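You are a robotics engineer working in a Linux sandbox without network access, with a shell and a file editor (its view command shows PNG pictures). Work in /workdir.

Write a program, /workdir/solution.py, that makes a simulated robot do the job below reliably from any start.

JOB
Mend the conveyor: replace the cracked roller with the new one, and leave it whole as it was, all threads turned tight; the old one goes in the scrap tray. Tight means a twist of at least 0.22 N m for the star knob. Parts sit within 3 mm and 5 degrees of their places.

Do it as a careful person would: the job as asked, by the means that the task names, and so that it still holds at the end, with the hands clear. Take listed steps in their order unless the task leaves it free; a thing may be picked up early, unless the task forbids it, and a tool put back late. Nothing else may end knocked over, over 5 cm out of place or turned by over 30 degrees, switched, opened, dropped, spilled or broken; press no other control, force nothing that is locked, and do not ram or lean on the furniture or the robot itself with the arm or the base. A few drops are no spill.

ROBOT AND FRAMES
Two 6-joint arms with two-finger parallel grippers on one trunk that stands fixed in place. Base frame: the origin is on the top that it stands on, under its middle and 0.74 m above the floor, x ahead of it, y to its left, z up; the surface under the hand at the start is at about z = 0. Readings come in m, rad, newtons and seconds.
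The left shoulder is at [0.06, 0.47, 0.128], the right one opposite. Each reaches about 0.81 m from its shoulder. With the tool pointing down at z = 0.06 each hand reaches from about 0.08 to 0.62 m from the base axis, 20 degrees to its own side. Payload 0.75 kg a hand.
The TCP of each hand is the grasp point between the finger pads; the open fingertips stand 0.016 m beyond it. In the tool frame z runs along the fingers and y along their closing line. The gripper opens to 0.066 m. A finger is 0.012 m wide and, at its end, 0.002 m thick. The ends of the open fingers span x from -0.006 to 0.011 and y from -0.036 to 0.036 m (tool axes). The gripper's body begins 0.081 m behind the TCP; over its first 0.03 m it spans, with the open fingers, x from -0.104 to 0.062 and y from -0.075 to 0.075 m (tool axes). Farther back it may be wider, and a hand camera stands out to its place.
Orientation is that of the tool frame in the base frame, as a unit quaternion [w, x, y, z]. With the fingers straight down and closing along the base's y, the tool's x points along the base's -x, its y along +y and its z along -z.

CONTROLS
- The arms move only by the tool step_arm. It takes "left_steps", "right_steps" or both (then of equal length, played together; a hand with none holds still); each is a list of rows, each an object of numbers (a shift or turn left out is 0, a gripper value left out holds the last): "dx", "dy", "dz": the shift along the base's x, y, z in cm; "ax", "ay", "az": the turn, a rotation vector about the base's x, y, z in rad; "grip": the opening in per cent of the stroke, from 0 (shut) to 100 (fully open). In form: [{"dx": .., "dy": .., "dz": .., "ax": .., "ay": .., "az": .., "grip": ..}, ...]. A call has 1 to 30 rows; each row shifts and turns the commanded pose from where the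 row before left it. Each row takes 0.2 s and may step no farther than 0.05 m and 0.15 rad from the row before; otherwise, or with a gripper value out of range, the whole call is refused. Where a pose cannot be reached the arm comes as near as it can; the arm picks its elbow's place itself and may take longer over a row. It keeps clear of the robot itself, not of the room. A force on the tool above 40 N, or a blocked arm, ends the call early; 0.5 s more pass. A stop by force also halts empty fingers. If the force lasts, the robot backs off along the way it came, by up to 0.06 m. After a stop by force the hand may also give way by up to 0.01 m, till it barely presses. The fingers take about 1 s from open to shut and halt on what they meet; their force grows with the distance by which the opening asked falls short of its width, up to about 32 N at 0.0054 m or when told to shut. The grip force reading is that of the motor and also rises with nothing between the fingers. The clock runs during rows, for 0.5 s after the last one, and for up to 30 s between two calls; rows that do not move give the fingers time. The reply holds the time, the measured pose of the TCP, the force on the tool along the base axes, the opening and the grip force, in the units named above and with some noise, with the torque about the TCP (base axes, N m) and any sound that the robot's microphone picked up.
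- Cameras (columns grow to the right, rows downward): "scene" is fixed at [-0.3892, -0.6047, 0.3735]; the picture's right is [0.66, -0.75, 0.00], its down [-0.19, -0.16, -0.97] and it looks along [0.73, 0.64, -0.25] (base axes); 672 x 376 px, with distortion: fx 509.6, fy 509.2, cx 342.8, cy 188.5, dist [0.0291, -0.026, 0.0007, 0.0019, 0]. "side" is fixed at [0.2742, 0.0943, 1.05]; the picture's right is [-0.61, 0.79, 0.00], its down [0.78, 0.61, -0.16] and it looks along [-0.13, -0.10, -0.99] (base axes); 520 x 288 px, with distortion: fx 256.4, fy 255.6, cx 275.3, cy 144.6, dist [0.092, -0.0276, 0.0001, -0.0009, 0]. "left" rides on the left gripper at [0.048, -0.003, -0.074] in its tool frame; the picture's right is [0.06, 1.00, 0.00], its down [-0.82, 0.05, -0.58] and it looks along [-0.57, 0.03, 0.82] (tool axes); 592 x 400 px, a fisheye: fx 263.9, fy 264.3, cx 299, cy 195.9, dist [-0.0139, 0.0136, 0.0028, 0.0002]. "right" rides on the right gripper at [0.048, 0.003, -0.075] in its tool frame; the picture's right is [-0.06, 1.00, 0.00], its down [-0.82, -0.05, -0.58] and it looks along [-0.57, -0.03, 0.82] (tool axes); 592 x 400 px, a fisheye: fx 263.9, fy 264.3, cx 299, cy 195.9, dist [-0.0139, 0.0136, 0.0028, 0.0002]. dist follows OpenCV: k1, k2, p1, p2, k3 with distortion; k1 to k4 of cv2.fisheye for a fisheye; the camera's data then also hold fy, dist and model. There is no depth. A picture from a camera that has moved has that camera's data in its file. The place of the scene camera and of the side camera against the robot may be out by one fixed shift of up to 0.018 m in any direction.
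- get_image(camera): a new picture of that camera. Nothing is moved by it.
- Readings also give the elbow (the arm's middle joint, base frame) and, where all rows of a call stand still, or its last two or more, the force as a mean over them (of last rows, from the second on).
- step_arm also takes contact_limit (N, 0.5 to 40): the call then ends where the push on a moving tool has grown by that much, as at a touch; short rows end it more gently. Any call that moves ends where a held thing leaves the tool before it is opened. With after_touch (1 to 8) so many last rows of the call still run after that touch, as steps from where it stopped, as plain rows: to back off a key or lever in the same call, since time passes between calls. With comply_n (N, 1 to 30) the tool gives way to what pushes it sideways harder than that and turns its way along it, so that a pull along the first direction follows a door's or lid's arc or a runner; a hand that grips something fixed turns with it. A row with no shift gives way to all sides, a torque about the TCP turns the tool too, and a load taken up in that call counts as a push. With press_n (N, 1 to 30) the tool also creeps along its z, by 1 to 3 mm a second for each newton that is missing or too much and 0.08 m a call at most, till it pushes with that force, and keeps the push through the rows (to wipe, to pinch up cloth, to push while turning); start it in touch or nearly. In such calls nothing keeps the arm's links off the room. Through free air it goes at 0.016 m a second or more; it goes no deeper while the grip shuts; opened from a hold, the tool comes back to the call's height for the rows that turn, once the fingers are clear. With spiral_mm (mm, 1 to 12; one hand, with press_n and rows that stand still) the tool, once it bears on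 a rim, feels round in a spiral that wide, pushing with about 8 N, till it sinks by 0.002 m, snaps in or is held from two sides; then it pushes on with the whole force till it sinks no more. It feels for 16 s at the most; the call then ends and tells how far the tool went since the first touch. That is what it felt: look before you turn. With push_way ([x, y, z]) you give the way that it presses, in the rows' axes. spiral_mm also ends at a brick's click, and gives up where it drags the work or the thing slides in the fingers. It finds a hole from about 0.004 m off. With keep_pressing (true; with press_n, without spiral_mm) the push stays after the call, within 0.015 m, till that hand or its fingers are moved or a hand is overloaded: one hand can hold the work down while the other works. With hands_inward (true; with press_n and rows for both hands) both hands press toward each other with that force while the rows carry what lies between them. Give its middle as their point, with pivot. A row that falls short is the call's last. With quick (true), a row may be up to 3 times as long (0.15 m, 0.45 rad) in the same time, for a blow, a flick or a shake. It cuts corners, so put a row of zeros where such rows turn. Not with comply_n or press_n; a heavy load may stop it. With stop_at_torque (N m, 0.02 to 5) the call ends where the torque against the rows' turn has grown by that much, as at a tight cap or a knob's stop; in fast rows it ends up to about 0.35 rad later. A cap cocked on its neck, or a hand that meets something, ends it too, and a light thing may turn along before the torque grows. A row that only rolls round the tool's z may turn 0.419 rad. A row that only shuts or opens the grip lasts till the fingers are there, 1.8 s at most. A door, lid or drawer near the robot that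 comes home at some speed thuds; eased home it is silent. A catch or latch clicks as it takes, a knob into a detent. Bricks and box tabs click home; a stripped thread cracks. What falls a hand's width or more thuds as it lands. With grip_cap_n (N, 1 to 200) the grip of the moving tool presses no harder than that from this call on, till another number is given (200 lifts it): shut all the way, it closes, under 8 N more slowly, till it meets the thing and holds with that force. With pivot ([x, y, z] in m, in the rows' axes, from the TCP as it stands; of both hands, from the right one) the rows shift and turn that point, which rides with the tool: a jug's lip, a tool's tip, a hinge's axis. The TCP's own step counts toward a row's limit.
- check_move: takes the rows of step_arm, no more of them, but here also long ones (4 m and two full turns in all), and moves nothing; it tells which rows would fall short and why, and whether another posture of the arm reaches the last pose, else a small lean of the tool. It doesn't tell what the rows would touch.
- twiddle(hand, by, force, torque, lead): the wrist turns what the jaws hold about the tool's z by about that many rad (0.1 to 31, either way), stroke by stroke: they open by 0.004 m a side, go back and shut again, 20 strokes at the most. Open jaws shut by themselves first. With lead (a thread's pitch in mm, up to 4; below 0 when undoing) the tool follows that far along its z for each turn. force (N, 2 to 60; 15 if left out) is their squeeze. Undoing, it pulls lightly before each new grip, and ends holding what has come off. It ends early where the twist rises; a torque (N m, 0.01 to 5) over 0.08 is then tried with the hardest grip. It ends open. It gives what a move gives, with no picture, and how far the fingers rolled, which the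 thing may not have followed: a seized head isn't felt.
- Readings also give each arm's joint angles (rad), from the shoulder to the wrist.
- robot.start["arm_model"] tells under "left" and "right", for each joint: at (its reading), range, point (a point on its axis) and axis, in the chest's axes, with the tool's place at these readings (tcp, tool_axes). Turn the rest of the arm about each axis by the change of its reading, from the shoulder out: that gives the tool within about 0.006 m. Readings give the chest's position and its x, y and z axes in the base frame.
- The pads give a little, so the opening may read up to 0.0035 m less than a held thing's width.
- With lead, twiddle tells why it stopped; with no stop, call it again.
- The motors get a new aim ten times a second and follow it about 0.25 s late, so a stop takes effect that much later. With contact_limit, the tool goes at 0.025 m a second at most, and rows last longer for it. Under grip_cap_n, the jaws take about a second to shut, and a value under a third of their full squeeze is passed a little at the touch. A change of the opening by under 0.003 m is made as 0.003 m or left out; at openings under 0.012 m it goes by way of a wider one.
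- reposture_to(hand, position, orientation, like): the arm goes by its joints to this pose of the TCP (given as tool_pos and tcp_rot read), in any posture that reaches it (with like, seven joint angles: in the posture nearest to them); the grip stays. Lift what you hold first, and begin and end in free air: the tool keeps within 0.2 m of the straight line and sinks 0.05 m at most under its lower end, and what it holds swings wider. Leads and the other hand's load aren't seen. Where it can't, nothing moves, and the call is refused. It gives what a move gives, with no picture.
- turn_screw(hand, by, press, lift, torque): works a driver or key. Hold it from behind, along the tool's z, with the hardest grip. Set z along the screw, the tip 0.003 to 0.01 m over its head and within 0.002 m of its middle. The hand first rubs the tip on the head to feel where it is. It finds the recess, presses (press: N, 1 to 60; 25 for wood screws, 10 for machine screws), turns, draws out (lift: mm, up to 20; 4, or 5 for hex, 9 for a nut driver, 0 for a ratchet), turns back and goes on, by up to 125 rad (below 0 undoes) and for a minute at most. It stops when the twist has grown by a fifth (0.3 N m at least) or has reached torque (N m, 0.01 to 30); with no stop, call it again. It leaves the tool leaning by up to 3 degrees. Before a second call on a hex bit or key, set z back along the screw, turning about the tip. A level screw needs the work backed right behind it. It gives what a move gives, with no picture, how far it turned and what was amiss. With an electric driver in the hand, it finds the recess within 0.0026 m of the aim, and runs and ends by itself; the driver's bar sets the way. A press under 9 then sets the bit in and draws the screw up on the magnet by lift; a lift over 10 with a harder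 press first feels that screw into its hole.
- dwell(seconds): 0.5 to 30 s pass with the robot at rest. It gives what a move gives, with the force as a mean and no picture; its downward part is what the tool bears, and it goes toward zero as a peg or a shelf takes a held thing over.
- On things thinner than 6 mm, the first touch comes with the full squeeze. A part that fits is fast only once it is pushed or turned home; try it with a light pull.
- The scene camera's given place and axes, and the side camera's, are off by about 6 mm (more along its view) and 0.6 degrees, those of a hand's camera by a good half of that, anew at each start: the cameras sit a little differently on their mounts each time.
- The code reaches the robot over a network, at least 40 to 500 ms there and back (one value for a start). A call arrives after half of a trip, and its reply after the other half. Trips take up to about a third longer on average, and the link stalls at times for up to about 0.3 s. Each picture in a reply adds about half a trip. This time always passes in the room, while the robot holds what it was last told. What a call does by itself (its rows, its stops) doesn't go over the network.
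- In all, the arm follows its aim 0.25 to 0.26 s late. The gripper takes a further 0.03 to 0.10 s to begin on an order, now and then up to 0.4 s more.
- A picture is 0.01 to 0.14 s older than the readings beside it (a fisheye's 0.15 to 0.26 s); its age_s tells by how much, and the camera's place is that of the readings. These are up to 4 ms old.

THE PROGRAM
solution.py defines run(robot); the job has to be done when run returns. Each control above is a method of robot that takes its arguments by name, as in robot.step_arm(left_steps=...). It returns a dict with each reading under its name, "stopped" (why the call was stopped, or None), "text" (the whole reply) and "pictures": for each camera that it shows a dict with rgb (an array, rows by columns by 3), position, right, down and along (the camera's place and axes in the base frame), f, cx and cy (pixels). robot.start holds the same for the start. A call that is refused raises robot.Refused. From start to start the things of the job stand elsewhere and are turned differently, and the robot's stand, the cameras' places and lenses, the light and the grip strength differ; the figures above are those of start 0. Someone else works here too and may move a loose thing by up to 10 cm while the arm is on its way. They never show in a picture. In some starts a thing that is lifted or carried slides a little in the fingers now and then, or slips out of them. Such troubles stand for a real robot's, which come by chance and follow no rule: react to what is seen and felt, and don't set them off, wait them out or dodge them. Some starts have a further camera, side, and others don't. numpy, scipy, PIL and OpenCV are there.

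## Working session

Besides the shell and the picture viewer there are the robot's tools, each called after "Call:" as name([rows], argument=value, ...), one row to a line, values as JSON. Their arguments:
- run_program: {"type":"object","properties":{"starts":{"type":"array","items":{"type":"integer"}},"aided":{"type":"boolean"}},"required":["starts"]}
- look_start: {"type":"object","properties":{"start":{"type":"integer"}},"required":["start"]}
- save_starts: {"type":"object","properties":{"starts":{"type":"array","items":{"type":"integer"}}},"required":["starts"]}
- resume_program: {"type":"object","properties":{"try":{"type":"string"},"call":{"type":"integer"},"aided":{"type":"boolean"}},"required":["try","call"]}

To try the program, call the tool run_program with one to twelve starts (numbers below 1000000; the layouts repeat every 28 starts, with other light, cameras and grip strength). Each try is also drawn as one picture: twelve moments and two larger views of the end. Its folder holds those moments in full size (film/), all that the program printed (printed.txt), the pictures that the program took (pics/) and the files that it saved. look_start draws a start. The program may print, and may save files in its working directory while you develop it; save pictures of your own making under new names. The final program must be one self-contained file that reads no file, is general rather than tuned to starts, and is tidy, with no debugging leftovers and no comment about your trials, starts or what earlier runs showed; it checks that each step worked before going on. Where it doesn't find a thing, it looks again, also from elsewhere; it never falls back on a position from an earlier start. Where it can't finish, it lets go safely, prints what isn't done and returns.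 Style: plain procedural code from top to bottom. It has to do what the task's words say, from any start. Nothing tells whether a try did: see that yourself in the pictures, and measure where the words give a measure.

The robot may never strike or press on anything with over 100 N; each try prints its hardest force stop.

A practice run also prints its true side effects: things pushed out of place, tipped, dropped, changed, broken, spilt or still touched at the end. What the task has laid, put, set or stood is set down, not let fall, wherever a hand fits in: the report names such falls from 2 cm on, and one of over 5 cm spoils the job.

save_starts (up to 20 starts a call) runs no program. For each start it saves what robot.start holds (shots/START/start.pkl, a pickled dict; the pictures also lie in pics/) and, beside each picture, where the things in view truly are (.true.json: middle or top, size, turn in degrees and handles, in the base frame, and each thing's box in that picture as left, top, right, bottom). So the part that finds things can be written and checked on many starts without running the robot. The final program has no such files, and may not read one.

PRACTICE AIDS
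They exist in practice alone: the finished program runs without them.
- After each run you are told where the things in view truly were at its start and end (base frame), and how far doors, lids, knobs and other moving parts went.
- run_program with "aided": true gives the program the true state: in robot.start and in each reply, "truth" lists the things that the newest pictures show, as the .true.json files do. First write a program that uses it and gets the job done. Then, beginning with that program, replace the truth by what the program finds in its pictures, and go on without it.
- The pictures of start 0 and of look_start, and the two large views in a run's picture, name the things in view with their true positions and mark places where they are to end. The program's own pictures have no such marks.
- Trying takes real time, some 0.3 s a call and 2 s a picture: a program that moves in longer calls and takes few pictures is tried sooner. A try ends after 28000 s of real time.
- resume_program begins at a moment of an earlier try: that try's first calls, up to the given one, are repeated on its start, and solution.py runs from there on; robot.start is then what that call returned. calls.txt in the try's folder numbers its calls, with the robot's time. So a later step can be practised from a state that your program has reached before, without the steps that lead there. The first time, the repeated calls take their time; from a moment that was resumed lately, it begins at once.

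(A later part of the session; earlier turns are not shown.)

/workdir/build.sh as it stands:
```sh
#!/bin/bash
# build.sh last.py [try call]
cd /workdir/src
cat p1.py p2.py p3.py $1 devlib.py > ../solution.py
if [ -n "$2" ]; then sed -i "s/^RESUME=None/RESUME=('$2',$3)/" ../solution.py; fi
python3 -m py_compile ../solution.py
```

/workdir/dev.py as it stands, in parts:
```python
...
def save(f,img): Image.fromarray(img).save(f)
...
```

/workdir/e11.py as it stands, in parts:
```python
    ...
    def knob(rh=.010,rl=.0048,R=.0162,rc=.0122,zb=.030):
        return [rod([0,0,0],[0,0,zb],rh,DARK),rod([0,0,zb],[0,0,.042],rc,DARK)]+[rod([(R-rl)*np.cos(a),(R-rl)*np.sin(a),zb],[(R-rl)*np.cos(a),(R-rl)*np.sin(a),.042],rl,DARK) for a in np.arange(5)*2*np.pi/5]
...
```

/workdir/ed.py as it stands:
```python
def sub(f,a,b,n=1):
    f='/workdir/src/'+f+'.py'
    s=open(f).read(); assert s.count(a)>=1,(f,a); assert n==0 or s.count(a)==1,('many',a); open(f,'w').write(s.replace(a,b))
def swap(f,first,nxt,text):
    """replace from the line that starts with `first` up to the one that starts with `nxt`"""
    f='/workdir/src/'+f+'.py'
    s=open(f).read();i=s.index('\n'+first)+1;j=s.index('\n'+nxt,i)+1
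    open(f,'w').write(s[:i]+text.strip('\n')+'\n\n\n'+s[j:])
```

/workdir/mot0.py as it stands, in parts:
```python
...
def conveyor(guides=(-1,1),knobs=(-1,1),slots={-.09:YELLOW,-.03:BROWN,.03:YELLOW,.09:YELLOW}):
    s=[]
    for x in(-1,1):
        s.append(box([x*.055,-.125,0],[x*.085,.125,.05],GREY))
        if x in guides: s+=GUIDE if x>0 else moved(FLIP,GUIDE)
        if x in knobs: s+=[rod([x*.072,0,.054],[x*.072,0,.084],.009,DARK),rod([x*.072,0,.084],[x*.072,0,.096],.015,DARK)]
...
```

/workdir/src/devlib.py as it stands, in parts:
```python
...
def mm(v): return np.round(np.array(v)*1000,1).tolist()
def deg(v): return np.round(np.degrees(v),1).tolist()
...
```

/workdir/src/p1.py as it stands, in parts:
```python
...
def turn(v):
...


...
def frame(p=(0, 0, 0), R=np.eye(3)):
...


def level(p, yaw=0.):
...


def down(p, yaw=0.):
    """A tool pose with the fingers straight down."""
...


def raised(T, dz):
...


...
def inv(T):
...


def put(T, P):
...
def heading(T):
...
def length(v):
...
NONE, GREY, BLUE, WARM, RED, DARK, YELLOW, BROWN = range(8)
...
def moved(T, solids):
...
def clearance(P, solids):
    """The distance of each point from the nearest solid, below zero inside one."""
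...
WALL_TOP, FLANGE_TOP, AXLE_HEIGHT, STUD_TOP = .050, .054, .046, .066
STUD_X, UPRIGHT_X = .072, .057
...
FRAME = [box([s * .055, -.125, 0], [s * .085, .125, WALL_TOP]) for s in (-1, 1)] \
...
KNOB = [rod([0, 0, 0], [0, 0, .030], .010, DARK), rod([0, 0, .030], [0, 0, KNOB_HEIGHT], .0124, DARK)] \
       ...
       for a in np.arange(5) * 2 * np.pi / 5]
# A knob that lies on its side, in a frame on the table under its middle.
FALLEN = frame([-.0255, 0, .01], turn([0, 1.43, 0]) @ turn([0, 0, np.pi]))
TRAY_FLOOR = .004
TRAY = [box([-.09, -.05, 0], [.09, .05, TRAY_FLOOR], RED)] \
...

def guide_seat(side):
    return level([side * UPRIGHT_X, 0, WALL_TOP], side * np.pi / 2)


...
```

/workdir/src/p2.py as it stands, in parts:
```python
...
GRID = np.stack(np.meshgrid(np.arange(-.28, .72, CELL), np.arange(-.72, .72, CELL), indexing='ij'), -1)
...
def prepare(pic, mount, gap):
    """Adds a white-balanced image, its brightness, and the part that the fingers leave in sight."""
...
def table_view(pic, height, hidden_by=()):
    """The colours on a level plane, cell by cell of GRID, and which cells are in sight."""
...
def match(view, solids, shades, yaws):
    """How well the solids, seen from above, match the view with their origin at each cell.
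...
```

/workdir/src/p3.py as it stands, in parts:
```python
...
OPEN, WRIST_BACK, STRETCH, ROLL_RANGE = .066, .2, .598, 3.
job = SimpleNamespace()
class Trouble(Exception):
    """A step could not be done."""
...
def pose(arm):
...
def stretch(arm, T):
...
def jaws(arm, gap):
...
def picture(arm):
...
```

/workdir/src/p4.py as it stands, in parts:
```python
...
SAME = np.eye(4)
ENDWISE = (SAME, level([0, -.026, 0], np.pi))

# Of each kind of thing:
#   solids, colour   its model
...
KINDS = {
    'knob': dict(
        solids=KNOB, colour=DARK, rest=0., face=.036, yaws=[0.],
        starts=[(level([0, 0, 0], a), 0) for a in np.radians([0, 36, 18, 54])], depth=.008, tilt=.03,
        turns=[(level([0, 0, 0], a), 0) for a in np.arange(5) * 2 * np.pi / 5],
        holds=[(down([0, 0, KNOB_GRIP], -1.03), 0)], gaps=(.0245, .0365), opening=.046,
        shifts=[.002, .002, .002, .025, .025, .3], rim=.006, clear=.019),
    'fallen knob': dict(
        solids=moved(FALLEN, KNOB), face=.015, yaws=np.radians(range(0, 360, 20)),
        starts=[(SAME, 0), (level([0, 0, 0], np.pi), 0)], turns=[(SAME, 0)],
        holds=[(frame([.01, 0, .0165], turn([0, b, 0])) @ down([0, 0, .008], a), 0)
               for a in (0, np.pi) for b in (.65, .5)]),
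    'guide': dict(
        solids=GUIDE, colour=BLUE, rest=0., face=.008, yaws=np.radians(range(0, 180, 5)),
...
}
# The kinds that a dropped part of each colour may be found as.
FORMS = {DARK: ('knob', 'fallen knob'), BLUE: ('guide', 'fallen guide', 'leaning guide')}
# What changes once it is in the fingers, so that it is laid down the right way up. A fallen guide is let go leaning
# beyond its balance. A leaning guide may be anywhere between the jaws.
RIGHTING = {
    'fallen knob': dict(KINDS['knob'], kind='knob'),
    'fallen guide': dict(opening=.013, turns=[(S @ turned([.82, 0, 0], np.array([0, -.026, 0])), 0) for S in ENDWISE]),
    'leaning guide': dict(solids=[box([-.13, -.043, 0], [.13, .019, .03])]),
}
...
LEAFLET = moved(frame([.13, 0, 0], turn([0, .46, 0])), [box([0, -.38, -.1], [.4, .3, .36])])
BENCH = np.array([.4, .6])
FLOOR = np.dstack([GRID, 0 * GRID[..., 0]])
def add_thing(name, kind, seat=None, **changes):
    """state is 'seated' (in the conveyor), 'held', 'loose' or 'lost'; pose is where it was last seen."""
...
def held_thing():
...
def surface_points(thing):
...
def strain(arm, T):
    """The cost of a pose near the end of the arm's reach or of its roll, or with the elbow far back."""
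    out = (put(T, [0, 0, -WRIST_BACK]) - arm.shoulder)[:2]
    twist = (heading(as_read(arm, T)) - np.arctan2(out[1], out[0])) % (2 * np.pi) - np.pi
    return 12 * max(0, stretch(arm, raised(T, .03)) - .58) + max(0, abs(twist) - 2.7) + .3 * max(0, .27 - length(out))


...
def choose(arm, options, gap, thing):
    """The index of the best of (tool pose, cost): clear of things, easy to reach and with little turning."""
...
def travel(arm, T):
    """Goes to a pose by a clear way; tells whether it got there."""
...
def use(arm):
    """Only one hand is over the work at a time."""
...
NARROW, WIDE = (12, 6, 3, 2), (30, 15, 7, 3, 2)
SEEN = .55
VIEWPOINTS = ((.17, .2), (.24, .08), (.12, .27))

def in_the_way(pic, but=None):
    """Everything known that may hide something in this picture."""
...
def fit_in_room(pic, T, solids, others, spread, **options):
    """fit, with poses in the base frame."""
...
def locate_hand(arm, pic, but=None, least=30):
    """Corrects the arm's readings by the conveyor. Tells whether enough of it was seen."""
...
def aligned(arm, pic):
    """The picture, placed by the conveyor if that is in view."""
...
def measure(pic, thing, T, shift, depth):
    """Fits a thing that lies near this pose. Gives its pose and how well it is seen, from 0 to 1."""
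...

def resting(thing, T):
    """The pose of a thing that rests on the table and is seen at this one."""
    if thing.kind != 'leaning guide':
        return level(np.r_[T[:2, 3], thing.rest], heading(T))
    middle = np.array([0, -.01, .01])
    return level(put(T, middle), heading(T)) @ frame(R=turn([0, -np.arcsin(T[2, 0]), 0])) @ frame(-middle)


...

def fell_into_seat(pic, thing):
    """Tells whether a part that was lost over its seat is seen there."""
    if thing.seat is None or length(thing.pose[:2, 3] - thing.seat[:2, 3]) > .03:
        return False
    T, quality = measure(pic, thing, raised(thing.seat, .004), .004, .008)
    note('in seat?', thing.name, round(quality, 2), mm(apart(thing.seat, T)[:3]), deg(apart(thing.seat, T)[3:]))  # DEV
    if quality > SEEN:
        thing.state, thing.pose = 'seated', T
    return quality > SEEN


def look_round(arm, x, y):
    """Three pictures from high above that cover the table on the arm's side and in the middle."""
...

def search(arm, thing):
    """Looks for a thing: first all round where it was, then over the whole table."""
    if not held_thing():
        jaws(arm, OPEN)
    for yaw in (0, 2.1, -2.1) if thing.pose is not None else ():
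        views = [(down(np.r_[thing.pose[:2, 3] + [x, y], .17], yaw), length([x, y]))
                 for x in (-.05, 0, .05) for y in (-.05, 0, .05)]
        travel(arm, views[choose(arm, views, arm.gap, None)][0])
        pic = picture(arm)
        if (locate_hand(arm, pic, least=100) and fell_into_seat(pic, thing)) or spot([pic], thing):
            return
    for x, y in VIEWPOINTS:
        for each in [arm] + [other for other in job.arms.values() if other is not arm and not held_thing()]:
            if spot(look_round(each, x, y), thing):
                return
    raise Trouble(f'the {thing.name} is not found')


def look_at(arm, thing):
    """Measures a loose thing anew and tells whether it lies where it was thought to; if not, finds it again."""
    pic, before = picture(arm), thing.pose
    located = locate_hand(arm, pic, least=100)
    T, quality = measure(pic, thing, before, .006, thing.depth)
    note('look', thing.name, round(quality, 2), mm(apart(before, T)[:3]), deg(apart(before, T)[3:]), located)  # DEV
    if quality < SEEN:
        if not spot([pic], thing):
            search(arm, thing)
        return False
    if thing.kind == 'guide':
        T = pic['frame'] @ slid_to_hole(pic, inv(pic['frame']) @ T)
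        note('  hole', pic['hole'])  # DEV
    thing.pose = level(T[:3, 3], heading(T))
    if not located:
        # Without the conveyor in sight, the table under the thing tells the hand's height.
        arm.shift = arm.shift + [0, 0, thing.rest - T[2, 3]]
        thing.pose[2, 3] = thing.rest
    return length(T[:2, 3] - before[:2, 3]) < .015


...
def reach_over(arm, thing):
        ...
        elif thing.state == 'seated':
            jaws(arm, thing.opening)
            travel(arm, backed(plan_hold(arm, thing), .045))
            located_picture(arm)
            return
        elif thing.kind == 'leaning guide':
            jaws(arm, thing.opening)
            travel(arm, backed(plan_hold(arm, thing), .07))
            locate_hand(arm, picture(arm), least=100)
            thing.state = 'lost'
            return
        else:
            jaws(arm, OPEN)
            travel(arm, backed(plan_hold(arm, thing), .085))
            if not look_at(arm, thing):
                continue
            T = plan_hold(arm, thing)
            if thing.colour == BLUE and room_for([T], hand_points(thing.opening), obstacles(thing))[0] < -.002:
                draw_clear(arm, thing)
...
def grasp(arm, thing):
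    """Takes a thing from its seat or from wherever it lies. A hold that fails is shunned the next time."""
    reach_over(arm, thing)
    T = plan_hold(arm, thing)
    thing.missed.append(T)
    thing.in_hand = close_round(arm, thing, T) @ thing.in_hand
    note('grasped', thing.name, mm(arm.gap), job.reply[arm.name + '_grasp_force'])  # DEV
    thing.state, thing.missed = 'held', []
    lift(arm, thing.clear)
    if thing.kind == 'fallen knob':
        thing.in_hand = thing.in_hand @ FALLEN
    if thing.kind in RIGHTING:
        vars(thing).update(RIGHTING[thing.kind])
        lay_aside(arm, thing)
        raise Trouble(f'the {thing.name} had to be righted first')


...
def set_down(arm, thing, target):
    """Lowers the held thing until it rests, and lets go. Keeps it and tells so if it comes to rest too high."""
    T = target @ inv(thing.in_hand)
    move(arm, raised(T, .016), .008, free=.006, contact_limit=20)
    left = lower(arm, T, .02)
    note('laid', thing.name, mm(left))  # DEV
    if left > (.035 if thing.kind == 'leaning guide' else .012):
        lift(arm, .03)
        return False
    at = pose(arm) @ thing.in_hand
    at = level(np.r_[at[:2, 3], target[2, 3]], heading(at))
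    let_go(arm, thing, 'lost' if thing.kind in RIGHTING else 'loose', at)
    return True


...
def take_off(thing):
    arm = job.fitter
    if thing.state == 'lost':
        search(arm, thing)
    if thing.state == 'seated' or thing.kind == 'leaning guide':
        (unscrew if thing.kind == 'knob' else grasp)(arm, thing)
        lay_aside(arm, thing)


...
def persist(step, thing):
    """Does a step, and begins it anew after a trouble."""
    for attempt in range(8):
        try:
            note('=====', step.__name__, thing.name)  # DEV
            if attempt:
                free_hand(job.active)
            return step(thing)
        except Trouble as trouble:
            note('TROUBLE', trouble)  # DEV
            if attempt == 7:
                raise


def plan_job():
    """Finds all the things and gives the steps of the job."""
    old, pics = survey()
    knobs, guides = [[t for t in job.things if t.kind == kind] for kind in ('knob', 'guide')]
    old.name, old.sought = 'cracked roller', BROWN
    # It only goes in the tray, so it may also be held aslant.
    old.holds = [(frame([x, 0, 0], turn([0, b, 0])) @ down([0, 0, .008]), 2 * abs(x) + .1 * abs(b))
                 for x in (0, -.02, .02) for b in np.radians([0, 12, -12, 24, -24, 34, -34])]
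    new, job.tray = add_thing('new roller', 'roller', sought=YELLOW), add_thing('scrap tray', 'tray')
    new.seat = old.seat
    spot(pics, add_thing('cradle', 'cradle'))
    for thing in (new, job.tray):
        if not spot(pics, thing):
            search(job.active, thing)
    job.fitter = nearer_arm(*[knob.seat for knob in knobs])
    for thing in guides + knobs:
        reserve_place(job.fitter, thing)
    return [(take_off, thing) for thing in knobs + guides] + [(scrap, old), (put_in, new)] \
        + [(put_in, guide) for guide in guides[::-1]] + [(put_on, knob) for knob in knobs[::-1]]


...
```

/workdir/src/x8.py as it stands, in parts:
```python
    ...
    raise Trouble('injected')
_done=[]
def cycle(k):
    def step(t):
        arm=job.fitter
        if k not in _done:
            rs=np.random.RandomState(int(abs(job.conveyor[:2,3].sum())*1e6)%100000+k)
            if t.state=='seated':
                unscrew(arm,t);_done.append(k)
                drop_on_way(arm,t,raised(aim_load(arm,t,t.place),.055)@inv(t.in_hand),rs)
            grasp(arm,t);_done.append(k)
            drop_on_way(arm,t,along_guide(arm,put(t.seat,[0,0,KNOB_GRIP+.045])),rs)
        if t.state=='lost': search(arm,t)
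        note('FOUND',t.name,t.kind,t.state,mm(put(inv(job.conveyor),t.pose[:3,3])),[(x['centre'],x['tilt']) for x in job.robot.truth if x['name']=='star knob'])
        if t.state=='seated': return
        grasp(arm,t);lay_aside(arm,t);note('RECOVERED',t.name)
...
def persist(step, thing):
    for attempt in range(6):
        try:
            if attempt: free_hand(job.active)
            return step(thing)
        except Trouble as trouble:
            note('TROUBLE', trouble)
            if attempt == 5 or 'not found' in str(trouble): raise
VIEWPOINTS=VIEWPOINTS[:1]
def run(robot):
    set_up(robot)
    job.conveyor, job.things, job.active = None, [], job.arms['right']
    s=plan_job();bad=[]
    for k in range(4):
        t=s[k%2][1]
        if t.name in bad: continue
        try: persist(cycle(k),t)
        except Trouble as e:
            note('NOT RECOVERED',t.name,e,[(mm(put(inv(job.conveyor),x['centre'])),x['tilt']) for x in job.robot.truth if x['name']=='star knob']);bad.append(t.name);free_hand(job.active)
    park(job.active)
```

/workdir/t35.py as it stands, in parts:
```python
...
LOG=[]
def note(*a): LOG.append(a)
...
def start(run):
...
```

```bash
cd /workdir && python3 - <<'EOF'
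from ed import *
sub('p1','''# A knob that lies on its side, in a frame on the table under its middle.
FALLEN = frame([-.0255, 0, .01], turn([0, 1.43, 0]) @ turn([0, 0, np.pi]))
''','')
sub('p1','''def guide_seat(side):''','''def tipped(angle):
    """The pose of a knob that is tipped over this far, in a frame on the table under its middle."""
    height = max(r * np.sin(angle) - h * np.cos(angle) for r, h in ((.01, -.0257), (.0142, .0163)))
    return frame([0, 0, height], turn([0, angle, 0])) @ level([0, 0, -.0257], np.pi)


def guide_seat(side):''')
sub('p4','''ENDWISE = (SAME, level([0, -.026, 0], np.pi))
''','''ENDWISE = (SAME, level([0, -.026, 0], np.pi))
FALLEN, UPTURNED = tipped(1.43), tipped(np.pi)
''')
sub('p4','''    'fallen knob': dict(
        solids=moved(FALLEN, KNOB), face=.015, yaws=np.radians(range(0, 360, 20)),
        starts=[(SAME, 0), (level([0, 0, 0], np.pi), 0)], turns=[(SAME, 0)],
        holds=[(frame([.01, 0, .0165], turn([0, b, 0])) @ down([0, 0, .008], a), 0)
               for a in (0, np.pi) for b in (.65, .5)]),
''','''    # Taken by its head with the hand leaning well over that, it can be stood up; else by its hub or by its ends.
    'fallen knob': dict(
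        solids=moved(FALLEN, KNOB), face=.015, yaws=np.radians(range(0, 360, 20)),
        starts=[(SAME, 0), (level([0, 0, 0], np.pi), 0)], turns=[(SAME, 0)], gaps=(.016, .048), opening=.056,
        holds=[(frame([x, 0, z], turn([0, b, 0])) @ down([0, 0, .008], a), .03 * (b < .4))
               for x, z, leans in ((.01, .0165, (.65, .5, .2, -.2, -.5)), (-.015, .0135, (.2, -.2, -.5)))
               for b in leans for a in (0, np.pi)]
        + [(frame([-.0047, 0, .013], turn([b, 0, 0])) @ down([0, 0, .008], a), .03)
           for b in (0, .35, -.35) for a in (-np.pi / 2, np.pi / 2)]),
    'upturned knob': dict(
        solids=moved(UPTURNED, KNOB), face=.02, gaps=(.016, .025), opening=.036,
        holds=[(frame([0, 0, .032], turn([0, .55, 0])) @ down([0, 0, .008], a), 0) for a in (0, np.pi)]),
''')
sub('p4','''# The kinds that a dropped part of each colour may be found as.
FORMS = {DARK: ('knob', 'fallen knob'), BLUE: ('guide', 'fallen guide', 'leaning guide')}
''','''# The kinds that a dropped part of each colour may be found as, with the height of what it then lies on.
FORMS = {DARK: [(kind, floor) for kind in ('knob', 'fallen knob', 'upturned knob') for floor in (0, FLANGE_TOP)],
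         BLUE: [('guide', 0), ('fallen guide', 0), ('leaning guide', 0), ('leaning guide', .04)]}
KNOB_LAYS = [(level([0, 0, 0], a) @ tipped(b) @ level([0, 0, 0], spin), .1 * b)
             for a in np.arange(8) * np.pi / 4 for b in (0, 1.43, 2.04) for spin in (0, np.pi)]
''')
sub('p4','''    'fallen knob': dict(KINDS['knob'], kind='knob'),
''','''    'fallen knob': dict(turns=[(S @ inv(FALLEN), cost) for S, cost in KNOB_LAYS]),
    'upturned knob': dict(turns=[(S @ inv(UPTURNED), cost) for S, cost in KNOB_LAYS]),
''')
sub('p4','''    if thing.kind == 'fallen knob':
        thing.in_hand = thing.in_hand @ FALLEN
''','')
sub('p4','''    return 12 * max(0, stretch(arm, raised(T, .03)) - .58) + max(0, abs(twist) - 2.7) + .3 * max(0, .27 - length(out))''',
'''    return 12 * max(0, stretch(arm, raised(T, .03)) - .58) + max(0, abs(twist) - 2.7) + .3 * max(0, .27 - length(out)) \\
        + 2 * max(0, T[2, 2] + .58)''')
sub('p4','''"""The cost of a pose near the end of the arm's reach or of its roll, or with the elbow far back."""''','''"""The cost of a pose near the end of the arm's reach or of its roll, with the elbow far back, or leaning far."""''')
swap('p4','def resting(','def fell_into_seat(','''
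def resting(thing, T, floor):
    """The pose of a thing that rests at this height and is seen at this pose."""
    if thing.kind != 'leaning guide':
        return level(np.r_[T[:2, 3], T[2, 3] if floor else thing.rest], heading(T))
    middle = np.array([0, -.01, .01])
    return level(put(T, middle), heading(T)) @ frame(R=turn([0, -np.arcsin(T[2, 0]), 0])) @ frame(-middle)


def sighting(pics, thing, floor):
    """The merit and the pose of the best match for a thing on the table or, with a floor, on the conveyor.

    Matches near its last place count for more.
    """
    local = abs(put(inv(job.conveyor), FLOOR)[..., :2])
    possible = (local < [.1, .14]).all(-1) if floor else \\
        (local < BENCH + .02).all(-1) & (clearance(FLOOR + [0, 0, .01], moved(job.conveyor, FRAME)) > .005)
    distance = 0 * possible if thing.pose is None else length(GRID - thing.pose[:2, 3])
    cost, guesses = np.where(possible & (distance < .4), np.minimum(distance, .25), 9), []
    for pic in pics:
        hidden_by = [s for s in in_the_way(pic) if not floor or s[3] == thing.colour]
        view = table_view(pic, floor + thing.face, hidden_by)[0]
        scores, yaws = match(view, thing.solids, {thing.colour: thing.sought}, thing.yaws)
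        for _ in range(4):
            cell = np.unravel_index((scores - cost).argmax(), scores.shape)
            if scores[cell] > .2:
                T = level(np.r_[GRID[cell], floor + thing.rest], yaws[cell])
                guesses.append((scores[cell] - cost[cell], pic, T))
            scores[length(GRID - GRID[cell]) < .04] = 0
    best = 0, None
    for score, pic, T in sorted(guesses, key=lambda guess: -guess[0])[:8]:
        if best[0] > .85 + score / 2:
            break
        T, quality = measure(pic, thing, T, .008, .012)
        afloat = abs(put(T, surface_points(thing))[:, 2].min() - floor)
        merit = quality + score / 2 - 6 * min(afloat, .04)
        note('spot', thing.name, thing.kind, floor, round(score, 2), round(quality, 2), 'merit', round(merit, 2), mm(T[:3, 3]), deg(heading(T)))  # DEV
        # The parts are also printed on the leaflet, so in its place only a very good match counts.
        printed = merit < 1.05 and clearance(T[:3, 3], moved(job.conveyor, LEAFLET)) < -.025
        if quality > SEEN and merit > best[0] and not printed:
            best = merit, resting(thing, T, floor)
    return best


def spot(pics, thing, least=PLAIN):
    """Searches these pictures for a thing in each of its forms. Tells whether a match of this merit was found."""
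    thing.state, forms = 'lost', [({}, 0)]
    if thing.colour in FORMS:
        usual = KINDS[FORMS[thing.colour][0][0]]
        forms = [({**usual, **KINDS[kind], 'kind': kind}, floor) for kind, floor in FORMS[thing.colour]]
    matches = [(*sighting(pics, SimpleNamespace(**{**vars(thing), **form}), floor), form) for form, floor in forms]
    merit, T, form = max(matches, key=lambda found: found[0])
    if merit > least:
        vars(thing).update(form, state='loose', pose=T)
    return merit > least
''')
sub('p4','''SEEN = .55
''','''SEEN, PLAIN = .55, .92
''')
swap('p4','def search(','def look_at(','''
def search(arm, thing):
    """Looks for a thing all round where it was, then over the whole table; at first only a plain match will do."""
    for (x, y), least in zip(VIEWPOINTS, (PLAIN, .75, 0)):
        for yaw in (0, 2.1, -2.1) if thing.pose is not None else ():
            use(arm)
            if not held_thing():
                jaws(arm, OPEN)
            views = [(down(np.r_[thing.pose[:2, 3] + [dx, dy], .17], yaw + 9 * least), length([dx, dy]))
                     for dx in (-.05, 0, .05) for dy in (-.05, 0, .05)]
            travel(arm, views[choose(arm, views, arm.gap, None)][0])
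            pic = picture(arm)
            if (locate_hand(arm, pic, least=100) and fell_into_seat(pic, thing)) or spot([pic], thing, least):
                return
        for each in [arm] + [other for other in job.arms.values() if other is not arm and not held_thing()]:
            if spot(look_round(each, x, y), thing, least):
                return
    raise Trouble(f'the {thing.name} is not found')
''')
sub('p4','''    for (x, y), least in zip(VIEWPOINTS, (PLAIN, .75, 0)):
        for yaw in (0, 2.1, -2.1) if thing.pose is not None else ():''','''    for (x, y), least, first in zip(VIEWPOINTS, (PLAIN, .75, 0), (0, .7, -.7)):
        for yaw in (first, first + 2.1, first - 2.1) if thing.pose is not None else ():''')
sub('p4','yaw + 9 * least','yaw')
sub('p4','''        arm.shift = arm.shift + [0, 0, thing.rest - T[2, 3]]
        thing.pose[2, 3] = thing.rest
''','''        arm.shift = arm.shift + [0, 0, before[2, 3] - T[2, 3]]
        thing.pose[2, 3] = before[2, 3]
''')
sub('p4','''# Without the conveyor in sight, the table under the thing tells the hand's height.''','''# Without the conveyor in sight, the thing's known height tells that of the hand.''')
sub('p4','''    if left > (.035 if thing.kind == 'leaning guide' else .012):''','''    if left > (.03 if thing.kind in RIGHTING else .012):''')
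sub('p4','''    if thing.state == 'seated' or thing.kind == 'leaning guide':
        (unscrew if thing.kind == 'knob' else grasp)(arm, thing)
''','''    if thing.pose[2, 3] > .008:
        (unscrew if thing.kind == 'knob' and thing.state == 'seated' else grasp)(arm, thing)
''')
sub('p4','''            locate_hand(arm, picture(arm), least=100)
            thing.state = 'lost'
''','''            locate_hand(arm, picture(arm), least=100)
''')
sub('p4','''    thing.missed.append(T)
''','''    thing.missed.append(T)
    if thing.state == 'loose':
        thing.state = 'lost'
''')
sub('p4','''    spot(pics, add_thing('cradle', 'cradle'))''','''    spot(pics, add_thing('cradle', 'cradle'), 0)''')
EOF
grep -n "thing.rest\|\.kind" src/p4.py
```

```text
320:    if thing.kind != 'leaning guide':
321:        return level(np.r_[T[:2, 3], T[2, 3] if floor else thing.rest], heading(T))
343:                T = level(np.r_[GRID[cell], floor + thing.rest], yaws[cell])
353:        note('spot', thing.name, thing.kind, floor, round(score, 2), round(quality, 2), 'merit', round(merit, 2), mm(T[:3, 3]), deg(heading(T)))  # DEV
431:    if thing.kind == 'guide':
529:    if thing.kind == 'guide':
540:        thing.in_hand = T @ level([0, 0, 0], heading(inv(T) @ thing.in_hand) * (thing.kind == 'knob'))
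548:    if thing.kind == 'guide' and goal is not None:
566:    flat = guide.pose @ ENDWISE[guide.kind == 'fallen guide']
593:        elif thing.kind == 'leaning guide':
647:    if thing.kind in RIGHTING:
648:        vars(thing).update(RIGHTING[thing.kind])
684:    if left > (.03 if thing.kind in RIGHTING else .012):
689:    let_go(arm, thing, 'lost' if thing.kind in RIGHTING else 'loose', at)
708:        start = level([0, 0, thing.rest], heading(thing.seat) + yaw)
781:        and (thing.kind == 'knob' or length(off[4:]) < .04)
888:        (unscrew if thing.kind == 'knob' and thing.state == 'seated' else grasp)(arm, thing)
956:                lower(arm, raised(pose(arm), thing.rest - (pose(arm) @ thing.in_hand)[2, 3]), .01)
979:    knobs, guides = [[t for t in job.things if t.kind == kind] for kind in ('knob', 'guide')]
```

```bash
cd /workdir && python3 - <<'EOF'
from ed import *
sub('p4','''gaps=(.016, .048), opening=.056,
''','''gaps=(.016, .048), opening=.056,
        shifts=[.003, .002, .003, .05, .15, .1],
''')
EOF
cat > t39.py <<'EOF'
"""spot a dropped knob in recorded pictures: run name dropcall calls..."""
exec(open('t35.py').read().split("if __name__")[0])
import time
def kpic(d,K):
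    r=d['calls'][K['call']-1][2]
    pic=prepare(dict(r['pictures'][K['hand']],rgb=np.array(Image.open(K['file']).convert('RGB'))),K['mount'],K['gap'])
    pic['frame']=K['frame'];pic['read']=K['read'];pic['truth']=r.get('truth');return pic
def test(run,name,at,first,n,gone=()):
    old,pics=start(run);d=job.robot.d
    spot(pics, add_thing('cradle', 'cradle'), 0);spot(pics,add_thing('new roller', 'roller', sought=YELLOW));spot(pics,add_thing('tray','tray'))
    thing=[t for t in job.things if t.name==name][0]
    for t in job.things:
        if t.name in gone: t.state='lost'
    print('==',run,name)
    for K in [K for K in d['kept'] if K['call']>first][:n]:
        thing.state,thing.pose='lost',job.conveyor@level(np.array(at)/1000)
        pic=aligned(job.arms[K['hand']],kpic(d,K));LOG.clear();t0=time.time()
        ok=spot([pic],thing)
        L=sorted([l for l in LOG if l[0]=='spot'],key=lambda l:-l[7])[:3]
        print(K['call'],ok,thing.kind,mm(thing.pose[:3,3]),'%.1fs'%(time.time()-t0),[(x['centre'],x['tilt']) for x in pic['truth'] if x['name']=='star knob'])
        for l in L: print('     ',*l[2:])
if __name__=='__main__':
  if sys.argv[1]=='a':
    test('037_start0','far knob',[77,-25,95],286,3,['near knob'])
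    test('037_start12','near knob',[-72,1,97],57,3)
    test('037_start6','near knob',[-43,139,108],200,6,['far knob'])
  else:
    test('037_start2','far knob',[71,-76,110],226,3,['near knob'])
    test('037_start9','near knob',[-72,0,102],255,3,['far knob'])
    test('037_start4','near knob',[-311,-160,108],59,1)
    test('037_start1','far knob',[75,-162,110],222,1,['near knob'])
EOF
(python3 t39.py a > v/a.txt 2>&1 & python3 t39.py b > v/b.txt 2>&1; wait); cat v/a.txt v/b.txt
```

```text
== 037_start0 far knob
293 True knob [313.8, -93.3, 55.8] 12.0s [([0.312, -0.09, 0.075], 0), ([-0.052, -0.198, 0.021], 0)]
      knob 0.054 0.62 1.0 merit 1.3 [313.8, -93.3, 55.8] -9.5
      upturned knob 0.054 0.63 0.45 merit 0.75 [321.4, -98.0, 57.9] 49.1
      fallen knob 0 0.61 0.45 merit 0.74 [340.0, -116.0, -2.6] 95.9
297 False knob [310.4, -48.8, 95.0] 6.7s [([0.312, -0.09, 0.075], 0), ([-0.052, -0.198, 0.021], 0)]
      fallen knob 0 0.36 0 merit 0.18 [248.0, -112.0, 0.0] 20.0
      knob 0 0.31 0.02 merit 0.15 [271.3, -145.3, 5.2] 56.4
      upturned knob 0 0.31 0 merit 0.15 [252.0, -120.0, 0.0] 0.0
300 False knob [310.4, -48.8, 95.0] 13.1s [([0.312, -0.09, 0.075], 0), ([-0.052, -0.198, 0.021], 0)]
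      fallen knob 0.054 0.25 0.39 merit 0.49 [199.4, -162.4, 48.9] -171.0
      fallen knob 0.054 0.32 0.25 merit 0.38 [262.3, -161.6, 48.0] -7.1
      fallen knob 0 0.39 0.2 merit 0.37 [192.3, -122.7, 3.3] -176.4
== 037_start12 near knob
64 True fallen knob [251.7, -87.7, 54.9] 15.2s [([0.402, -0.121, 0.075], 0), ([0.258, -0.085, 0.068], 82)]
      fallen knob 0.054 0.7 0.7 merit 1.04 [251.7, -87.7, 54.9] 100.8
      upturned knob 0.054 0.51 0.58 merit 0.82 [290.0, -128.0, 52.0] 52.8
      knob 0.054 0.58 0.44 merit 0.73 [327.7, -130.2, 53.3] 51.2
67 True fallen knob [251.7, -87.1, 51.4] 15.6s [([0.402, -0.121, 0.075], 0), ([0.258, -0.085, 0.068], 82)]
      fallen knob 0.054 0.88 0.76 merit 1.19 [251.7, -87.1, 51.4] 102.4
      knob 0.054 0.77 0.64 merit 0.98 [254.9, -90.7, 47.7] 37.9
      upturned knob 0.054 0.81 0.49 merit 0.88 [255.0, -87.1, 49.8] 15.7
70 True fallen knob [251.4, -86.7, 60.3] 16.1s [([0.402, -0.121, 0.075], 0), ([0.258, -0.085, 0.068], 82)]
      fallen knob 0.054 0.73 0.76 merit 1.08 [251.4, -86.7, 60.3] 100.9
      upturned knob 0.054 0.71 0.41 merit 0.77 [250.3, -83.0, 55.0] 57.3
      knob 0.054 0.66 0.41 merit 0.71 [249.2, -78.6, 48.1] 19.0
== 037_start6 near knob
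206 True upturned knob [312.4, 245.7, 0.0] 13.1s [([-0.089, 0.205, 0.021], 0), ([0.322, 0.25, 0.021], 180)]
      upturned knob 0 0.64 0.89 merit 1.18 [312.4, 245.7, 5.4] 53.1
      fallen knob 0 0.61 0.52 merit 0.75 [313.9, 245.1, 11.4] -154.2
      knob 0 0.66 0.11 merit 0.43 [289.2, 234.6, 1.7] 54.1
210 True upturned knob [312.8, 245.2, 0.0] 4.9s [([-0.089, 0.205, 0.021], 0), ([0.322, 0.25, 0.021], 180)]
      upturned knob 0 0.6 0.87 merit 1.15 [312.8, 245.2, 3.8] 54.9
      fallen knob 0 0.56 0.53 merit 0.74 [313.3, 244.6, 11.8] -144.2
      knob 0 0.6 0.18 merit 0.47 [293.8, 230.7, 1.1] -6.6
213 False upturned knob [134.6, 161.1, 108.0] 15.8s [([-0.089, 0.205, 0.021], 0), ([0.322, 0.25, 0.021], 180)]
      fallen knob 0 0.25 0.83 merit 0.9 [-221.9, 322.6, 9.3] 2.9
      fallen knob 0 0.38 0.34 merit 0.48 [-87.3, 192.2, 8.3] 179.0
      fallen knob 0 0.29 0.33 merit 0.45 [213.2, 126.8, 3.6] -170.2
216 False upturned knob [134.6, 161.1, 108.0] 1.7s [([-0.089, 0.205, 0.021], 0), ([0.322, 0.25, 0.021], 180)]
      knob 0 0.05 0 merit 0.02 [-204.0, 372.0, 0.0] 0.0
220 False upturned knob [134.6, 161.1, 108.0] 6.9s [([-0.089, 0.205, 0.021], 0), ([0.322, 0.25, 0.021], 180)]
      fallen knob 0 0.2 0.49 merit 0.57 [-240.7, 124.5, -2.7] 89.5
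      upturned knob 0 0.07 0.47 merit 0.5 [-246.9, 213.9, 2.0] 31.3
      fallen knob 0 0.25 0.38 merit 0.49 [-236.1, 84.6, 0.7] -79.1
224 False upturned knob [134.6, 161.1, 108.0] 0.9s [([-0.089, 0.205, 0.021], 0), ([0.322, 0.25, 0.021], 180)]
== 037_start2 far knob
232 True fallen knob [305.7, -144.8, 54.7] 13.2s [([0.304, -0.15, 0.069], 82), ([0.047, -0.127, 0.014], 82)]
      fallen knob 0.054 0.54 0.75 merit 1.01 [305.7, -144.8, 54.7] 79.2
      fallen knob 0.054 0.34 0.76 merit 0.92 [267.1, -76.0, 55.5] -3.4
      upturned knob 0.054 0.49 0.38 merit 0.59 [303.8, -142.3, 49.3] 33.6
235 False fallen knob [302.0, -195.7, 110.0] 15.2s [([0.304, -0.15, 0.069], 82), ([0.047, -0.127, 0.014], 82)]
      fallen knob 0.054 0.64 0.57 merit 0.88 [305.7, -144.2, 53.0] 77.4
      upturned knob 0.054 0.67 0.57 merit 0.88 [302.5, -147.0, 50.5] 26.6
      fallen knob 0.054 0.55 0.49 merit 0.75 [196.4, -130.1, 51.8] -179.8
239 True fallen knob [305.9, -144.5, 53.6] 15.7s [([0.304, -0.15, 0.069], 82), ([0.047, -0.127, 0.014], 82)]
      fallen knob 0.054 0.53 0.71 merit 0.98 [305.9, -144.5, 53.6] 79.6
      fallen knob 0 0.67 0.55 merit 0.86 [66.0, -123.1, 4.1] 74.8
      knob 0.054 0.69 0.5 merit 0.84 [163.3, -152.4, 54.7] 35.8
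== 037_start9 near knob
261 True fallen knob [246.5, -14.7, 53.8] 13.7s [([0.252, -0.259, 0.021], 0), ([0.253, -0.018, 0.068], 82)]
      fallen knob 0.054 0.5 0.88 merit 1.13 [246.5, -14.7, 53.8] 91.4
      upturned knob 0.054 0.52 0.55 merit 0.8 [287.9, -70.6, 52.1] 52.1
      fallen knob 0 0.54 0.56 merit 0.78 [251.1, -262.3, 8.7] -73.3
264 True fallen knob [245.9, -13.5, 51.9] 14.4s [([0.252, -0.259, 0.021], 0), ([0.253, -0.018, 0.068], 82)]
      fallen knob 0.054 0.77 0.93 merit 1.31 [245.9, -13.5, 51.9] 91.5
      knob 0.054 0.72 0.4 merit 0.71 [248.2, -16.6, 46.5] 26.0
      upturned knob 0.054 0.7 0.35 merit 0.64 [247.0, -11.0, 44.0] 2.3
267 True fallen knob [247.4, -15.4, 51.9] 13.1s [([0.252, -0.259, 0.021], 0), ([0.253, -0.018, 0.068], 82)]
      fallen knob 0.054 0.53 0.74 merit 0.99 [247.4, -15.4, 51.9] 88.7
      upturned knob 0.054 0.5 0.32 merit 0.57 [241.4, -14.7, 54.3] 50.1
      knob 0.054 0.5 0.25 merit 0.47 [246.3, -8.9, 49.6] 25.3
== 037_start4 near knob
66 True fallen knob [-116.9, -211.1, 0.0] 5.6s [([0.252, -0.021, 0.075], 0), ([-0.12, -0.204, 0.012], 82)]
      fallen knob 0 0.65 0.81 merit 1.12 [-116.9, -211.1, -2.5] -45.0
      knob 0 0.3 0.56 merit 0.7 [-227.6, 0.1, 1.4] 35.9
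      upturned knob 0 0.58 0.41 merit 0.7 [-115.6, -211.3, 1.1] 21.4
== 037_start1 far knob
228 True fallen knob [342.6, -312.8, 0.0] 13.8s [([0.35, -0.307, 0.014], 82), ([0.001, -0.192, 0.021], 0)]
      fallen knob 0 0.68 0.74 merit 1.06 [342.6, -312.8, -2.6] 168.1
      fallen knob 0.054 0.45 0.78 merit 1.0 [311.8, -195.5, 54.4] -1.7
      knob 0 0.69 0.54 merit 0.86 [344.9, -302.7, 4.2] 46.4
```

```bash
cd /workdir && cat > t40.py <<'EOF'
exec(open('t39.py').read().split("if __name__=='__main__':\n  if sys")[0])
def draw(pic,s=1):
    im=cv2.resize(pic['rgb'].copy(),None,fx=s,fy=s,interpolation=cv2.INTER_CUBIC)
    D=pic.get('debug')
    for a,g in zip(D['uv'],D['met']): cv2.circle(im,tuple(np.round((a+.5)*s-.5).astype(int)),1,(0,255,0) if g else (255,0,0),-1)
    return im
ims=[];m0=measure
def measure(pic,thing,T,a,b):
    r=m0(pic,thing,T,a,b)
    if r[1]>.68 and thing.colour==DARK:
        fit_in_room(pic,r[0],thing.solids,in_the_way(pic,thing),[1e-5]*6,reaches=(2,))
        u,v=pic['debug']['uv'].mean(0).round().astype(int)
        im=np.pad(draw(pic,4),((200,200),(200,200),(0,0)))[4*v:4*v+400,4*u:4*u+400].copy();cv2.putText(im,'%s %.2f n%d'%(thing.kind,r[1],len(pic['debug']['uv'])),(5,20),0,.6,(255,0,255),2);ims.append(im)
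    return r
test('037_start2','far knob',[71,-76,110],226,3,['near knob'])
test('037_start1','far knob',[75,-162,110],222,1,['near knob'])
test('037_start12','near knob',[-72,1,97],57,2)
while len(ims)%4: ims.append(ims[0]*0)
Image.fromarray(np.vstack([np.hstack(ims[i:i+4]) for i in range(0,len(ims),4)])).save('v/m.png')
EOF
python3 t40.py >/dev/null
```

```text
(no output)
```

View /workdir/v/m.png

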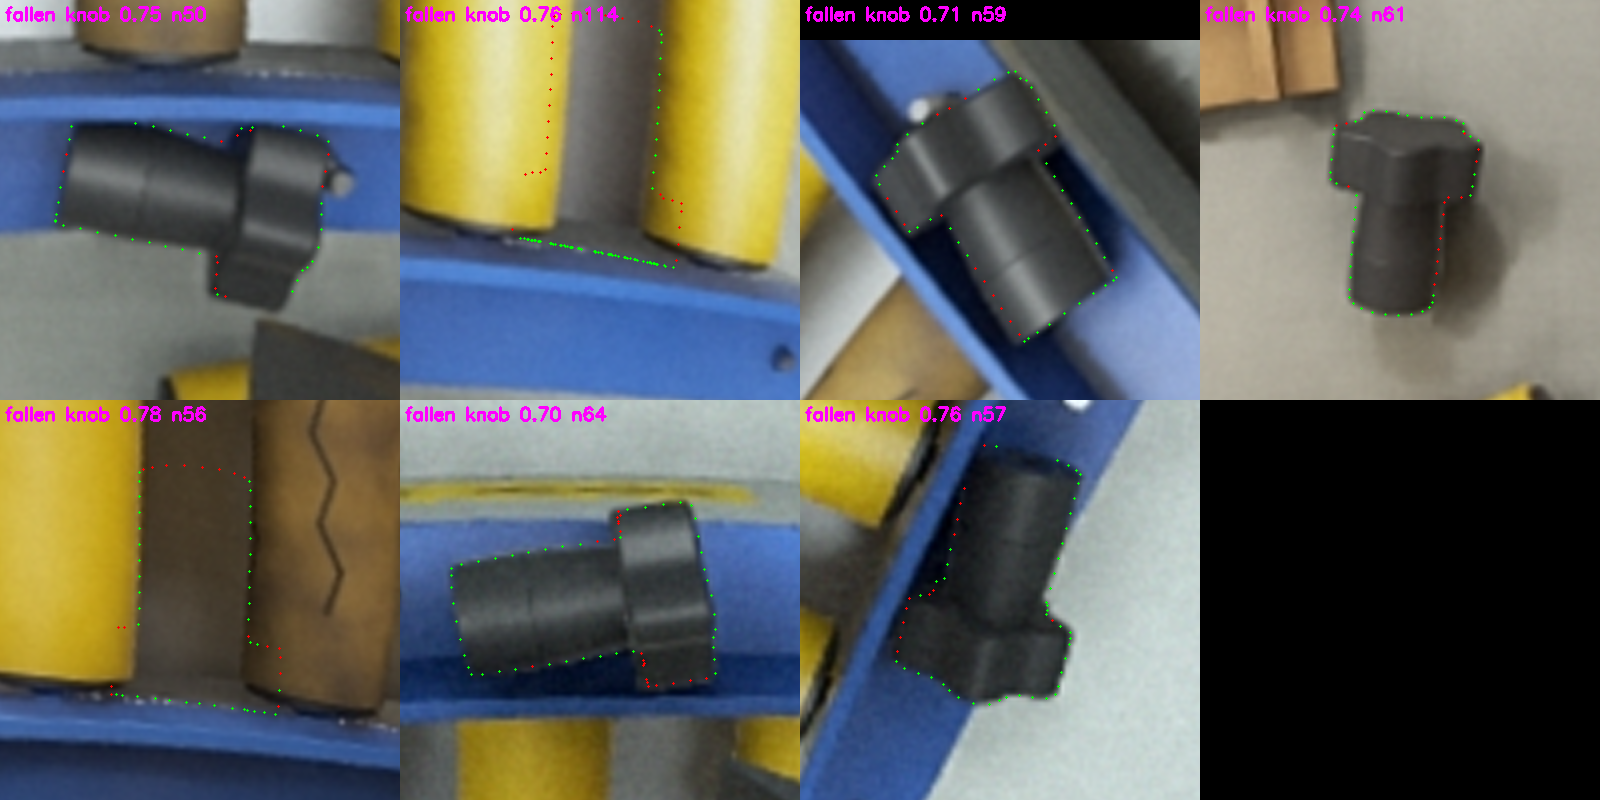

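```bash
cd /workdir && python3 - <<'EOF'
from ed import *
sub('p4','''    cost, guesses = np.where(possible & (distance < .4), np.minimum(distance, .25), 9), []
''','''    cost, guesses = np.where(possible & (distance < .4), np.minimum(distance, .25), 9), []
    # The gaps between the rollers are as dark as a knob.
    cost += .35 * (local < [UPRIGHT_X, .125]).all(-1) * (thing.colour == DARK)
''')
s=open('/workdir/src/x8.py').read()
s=s.replace("VIEWPOINTS=VIEWPOINTS[:1]\n","").replace("range(6)","range(8)").replace("attempt == 5","attempt == 7")
s=s.replace("%100000+k)","%100000+k+SEED)").replace("_done=[]","_done=[];SEED=0")
s=s.replace("    s=plan_job();bad=[]\n    for k in range(4):\n","    s=plan_job();bad=[]\n    for k in range(4):\n        if len(_kept)>70: break\n")
open('/workdir/src/x8.py','w').write(s)
EOF
./build.sh "p4.py x8.py"
```

```text
(no output)
```

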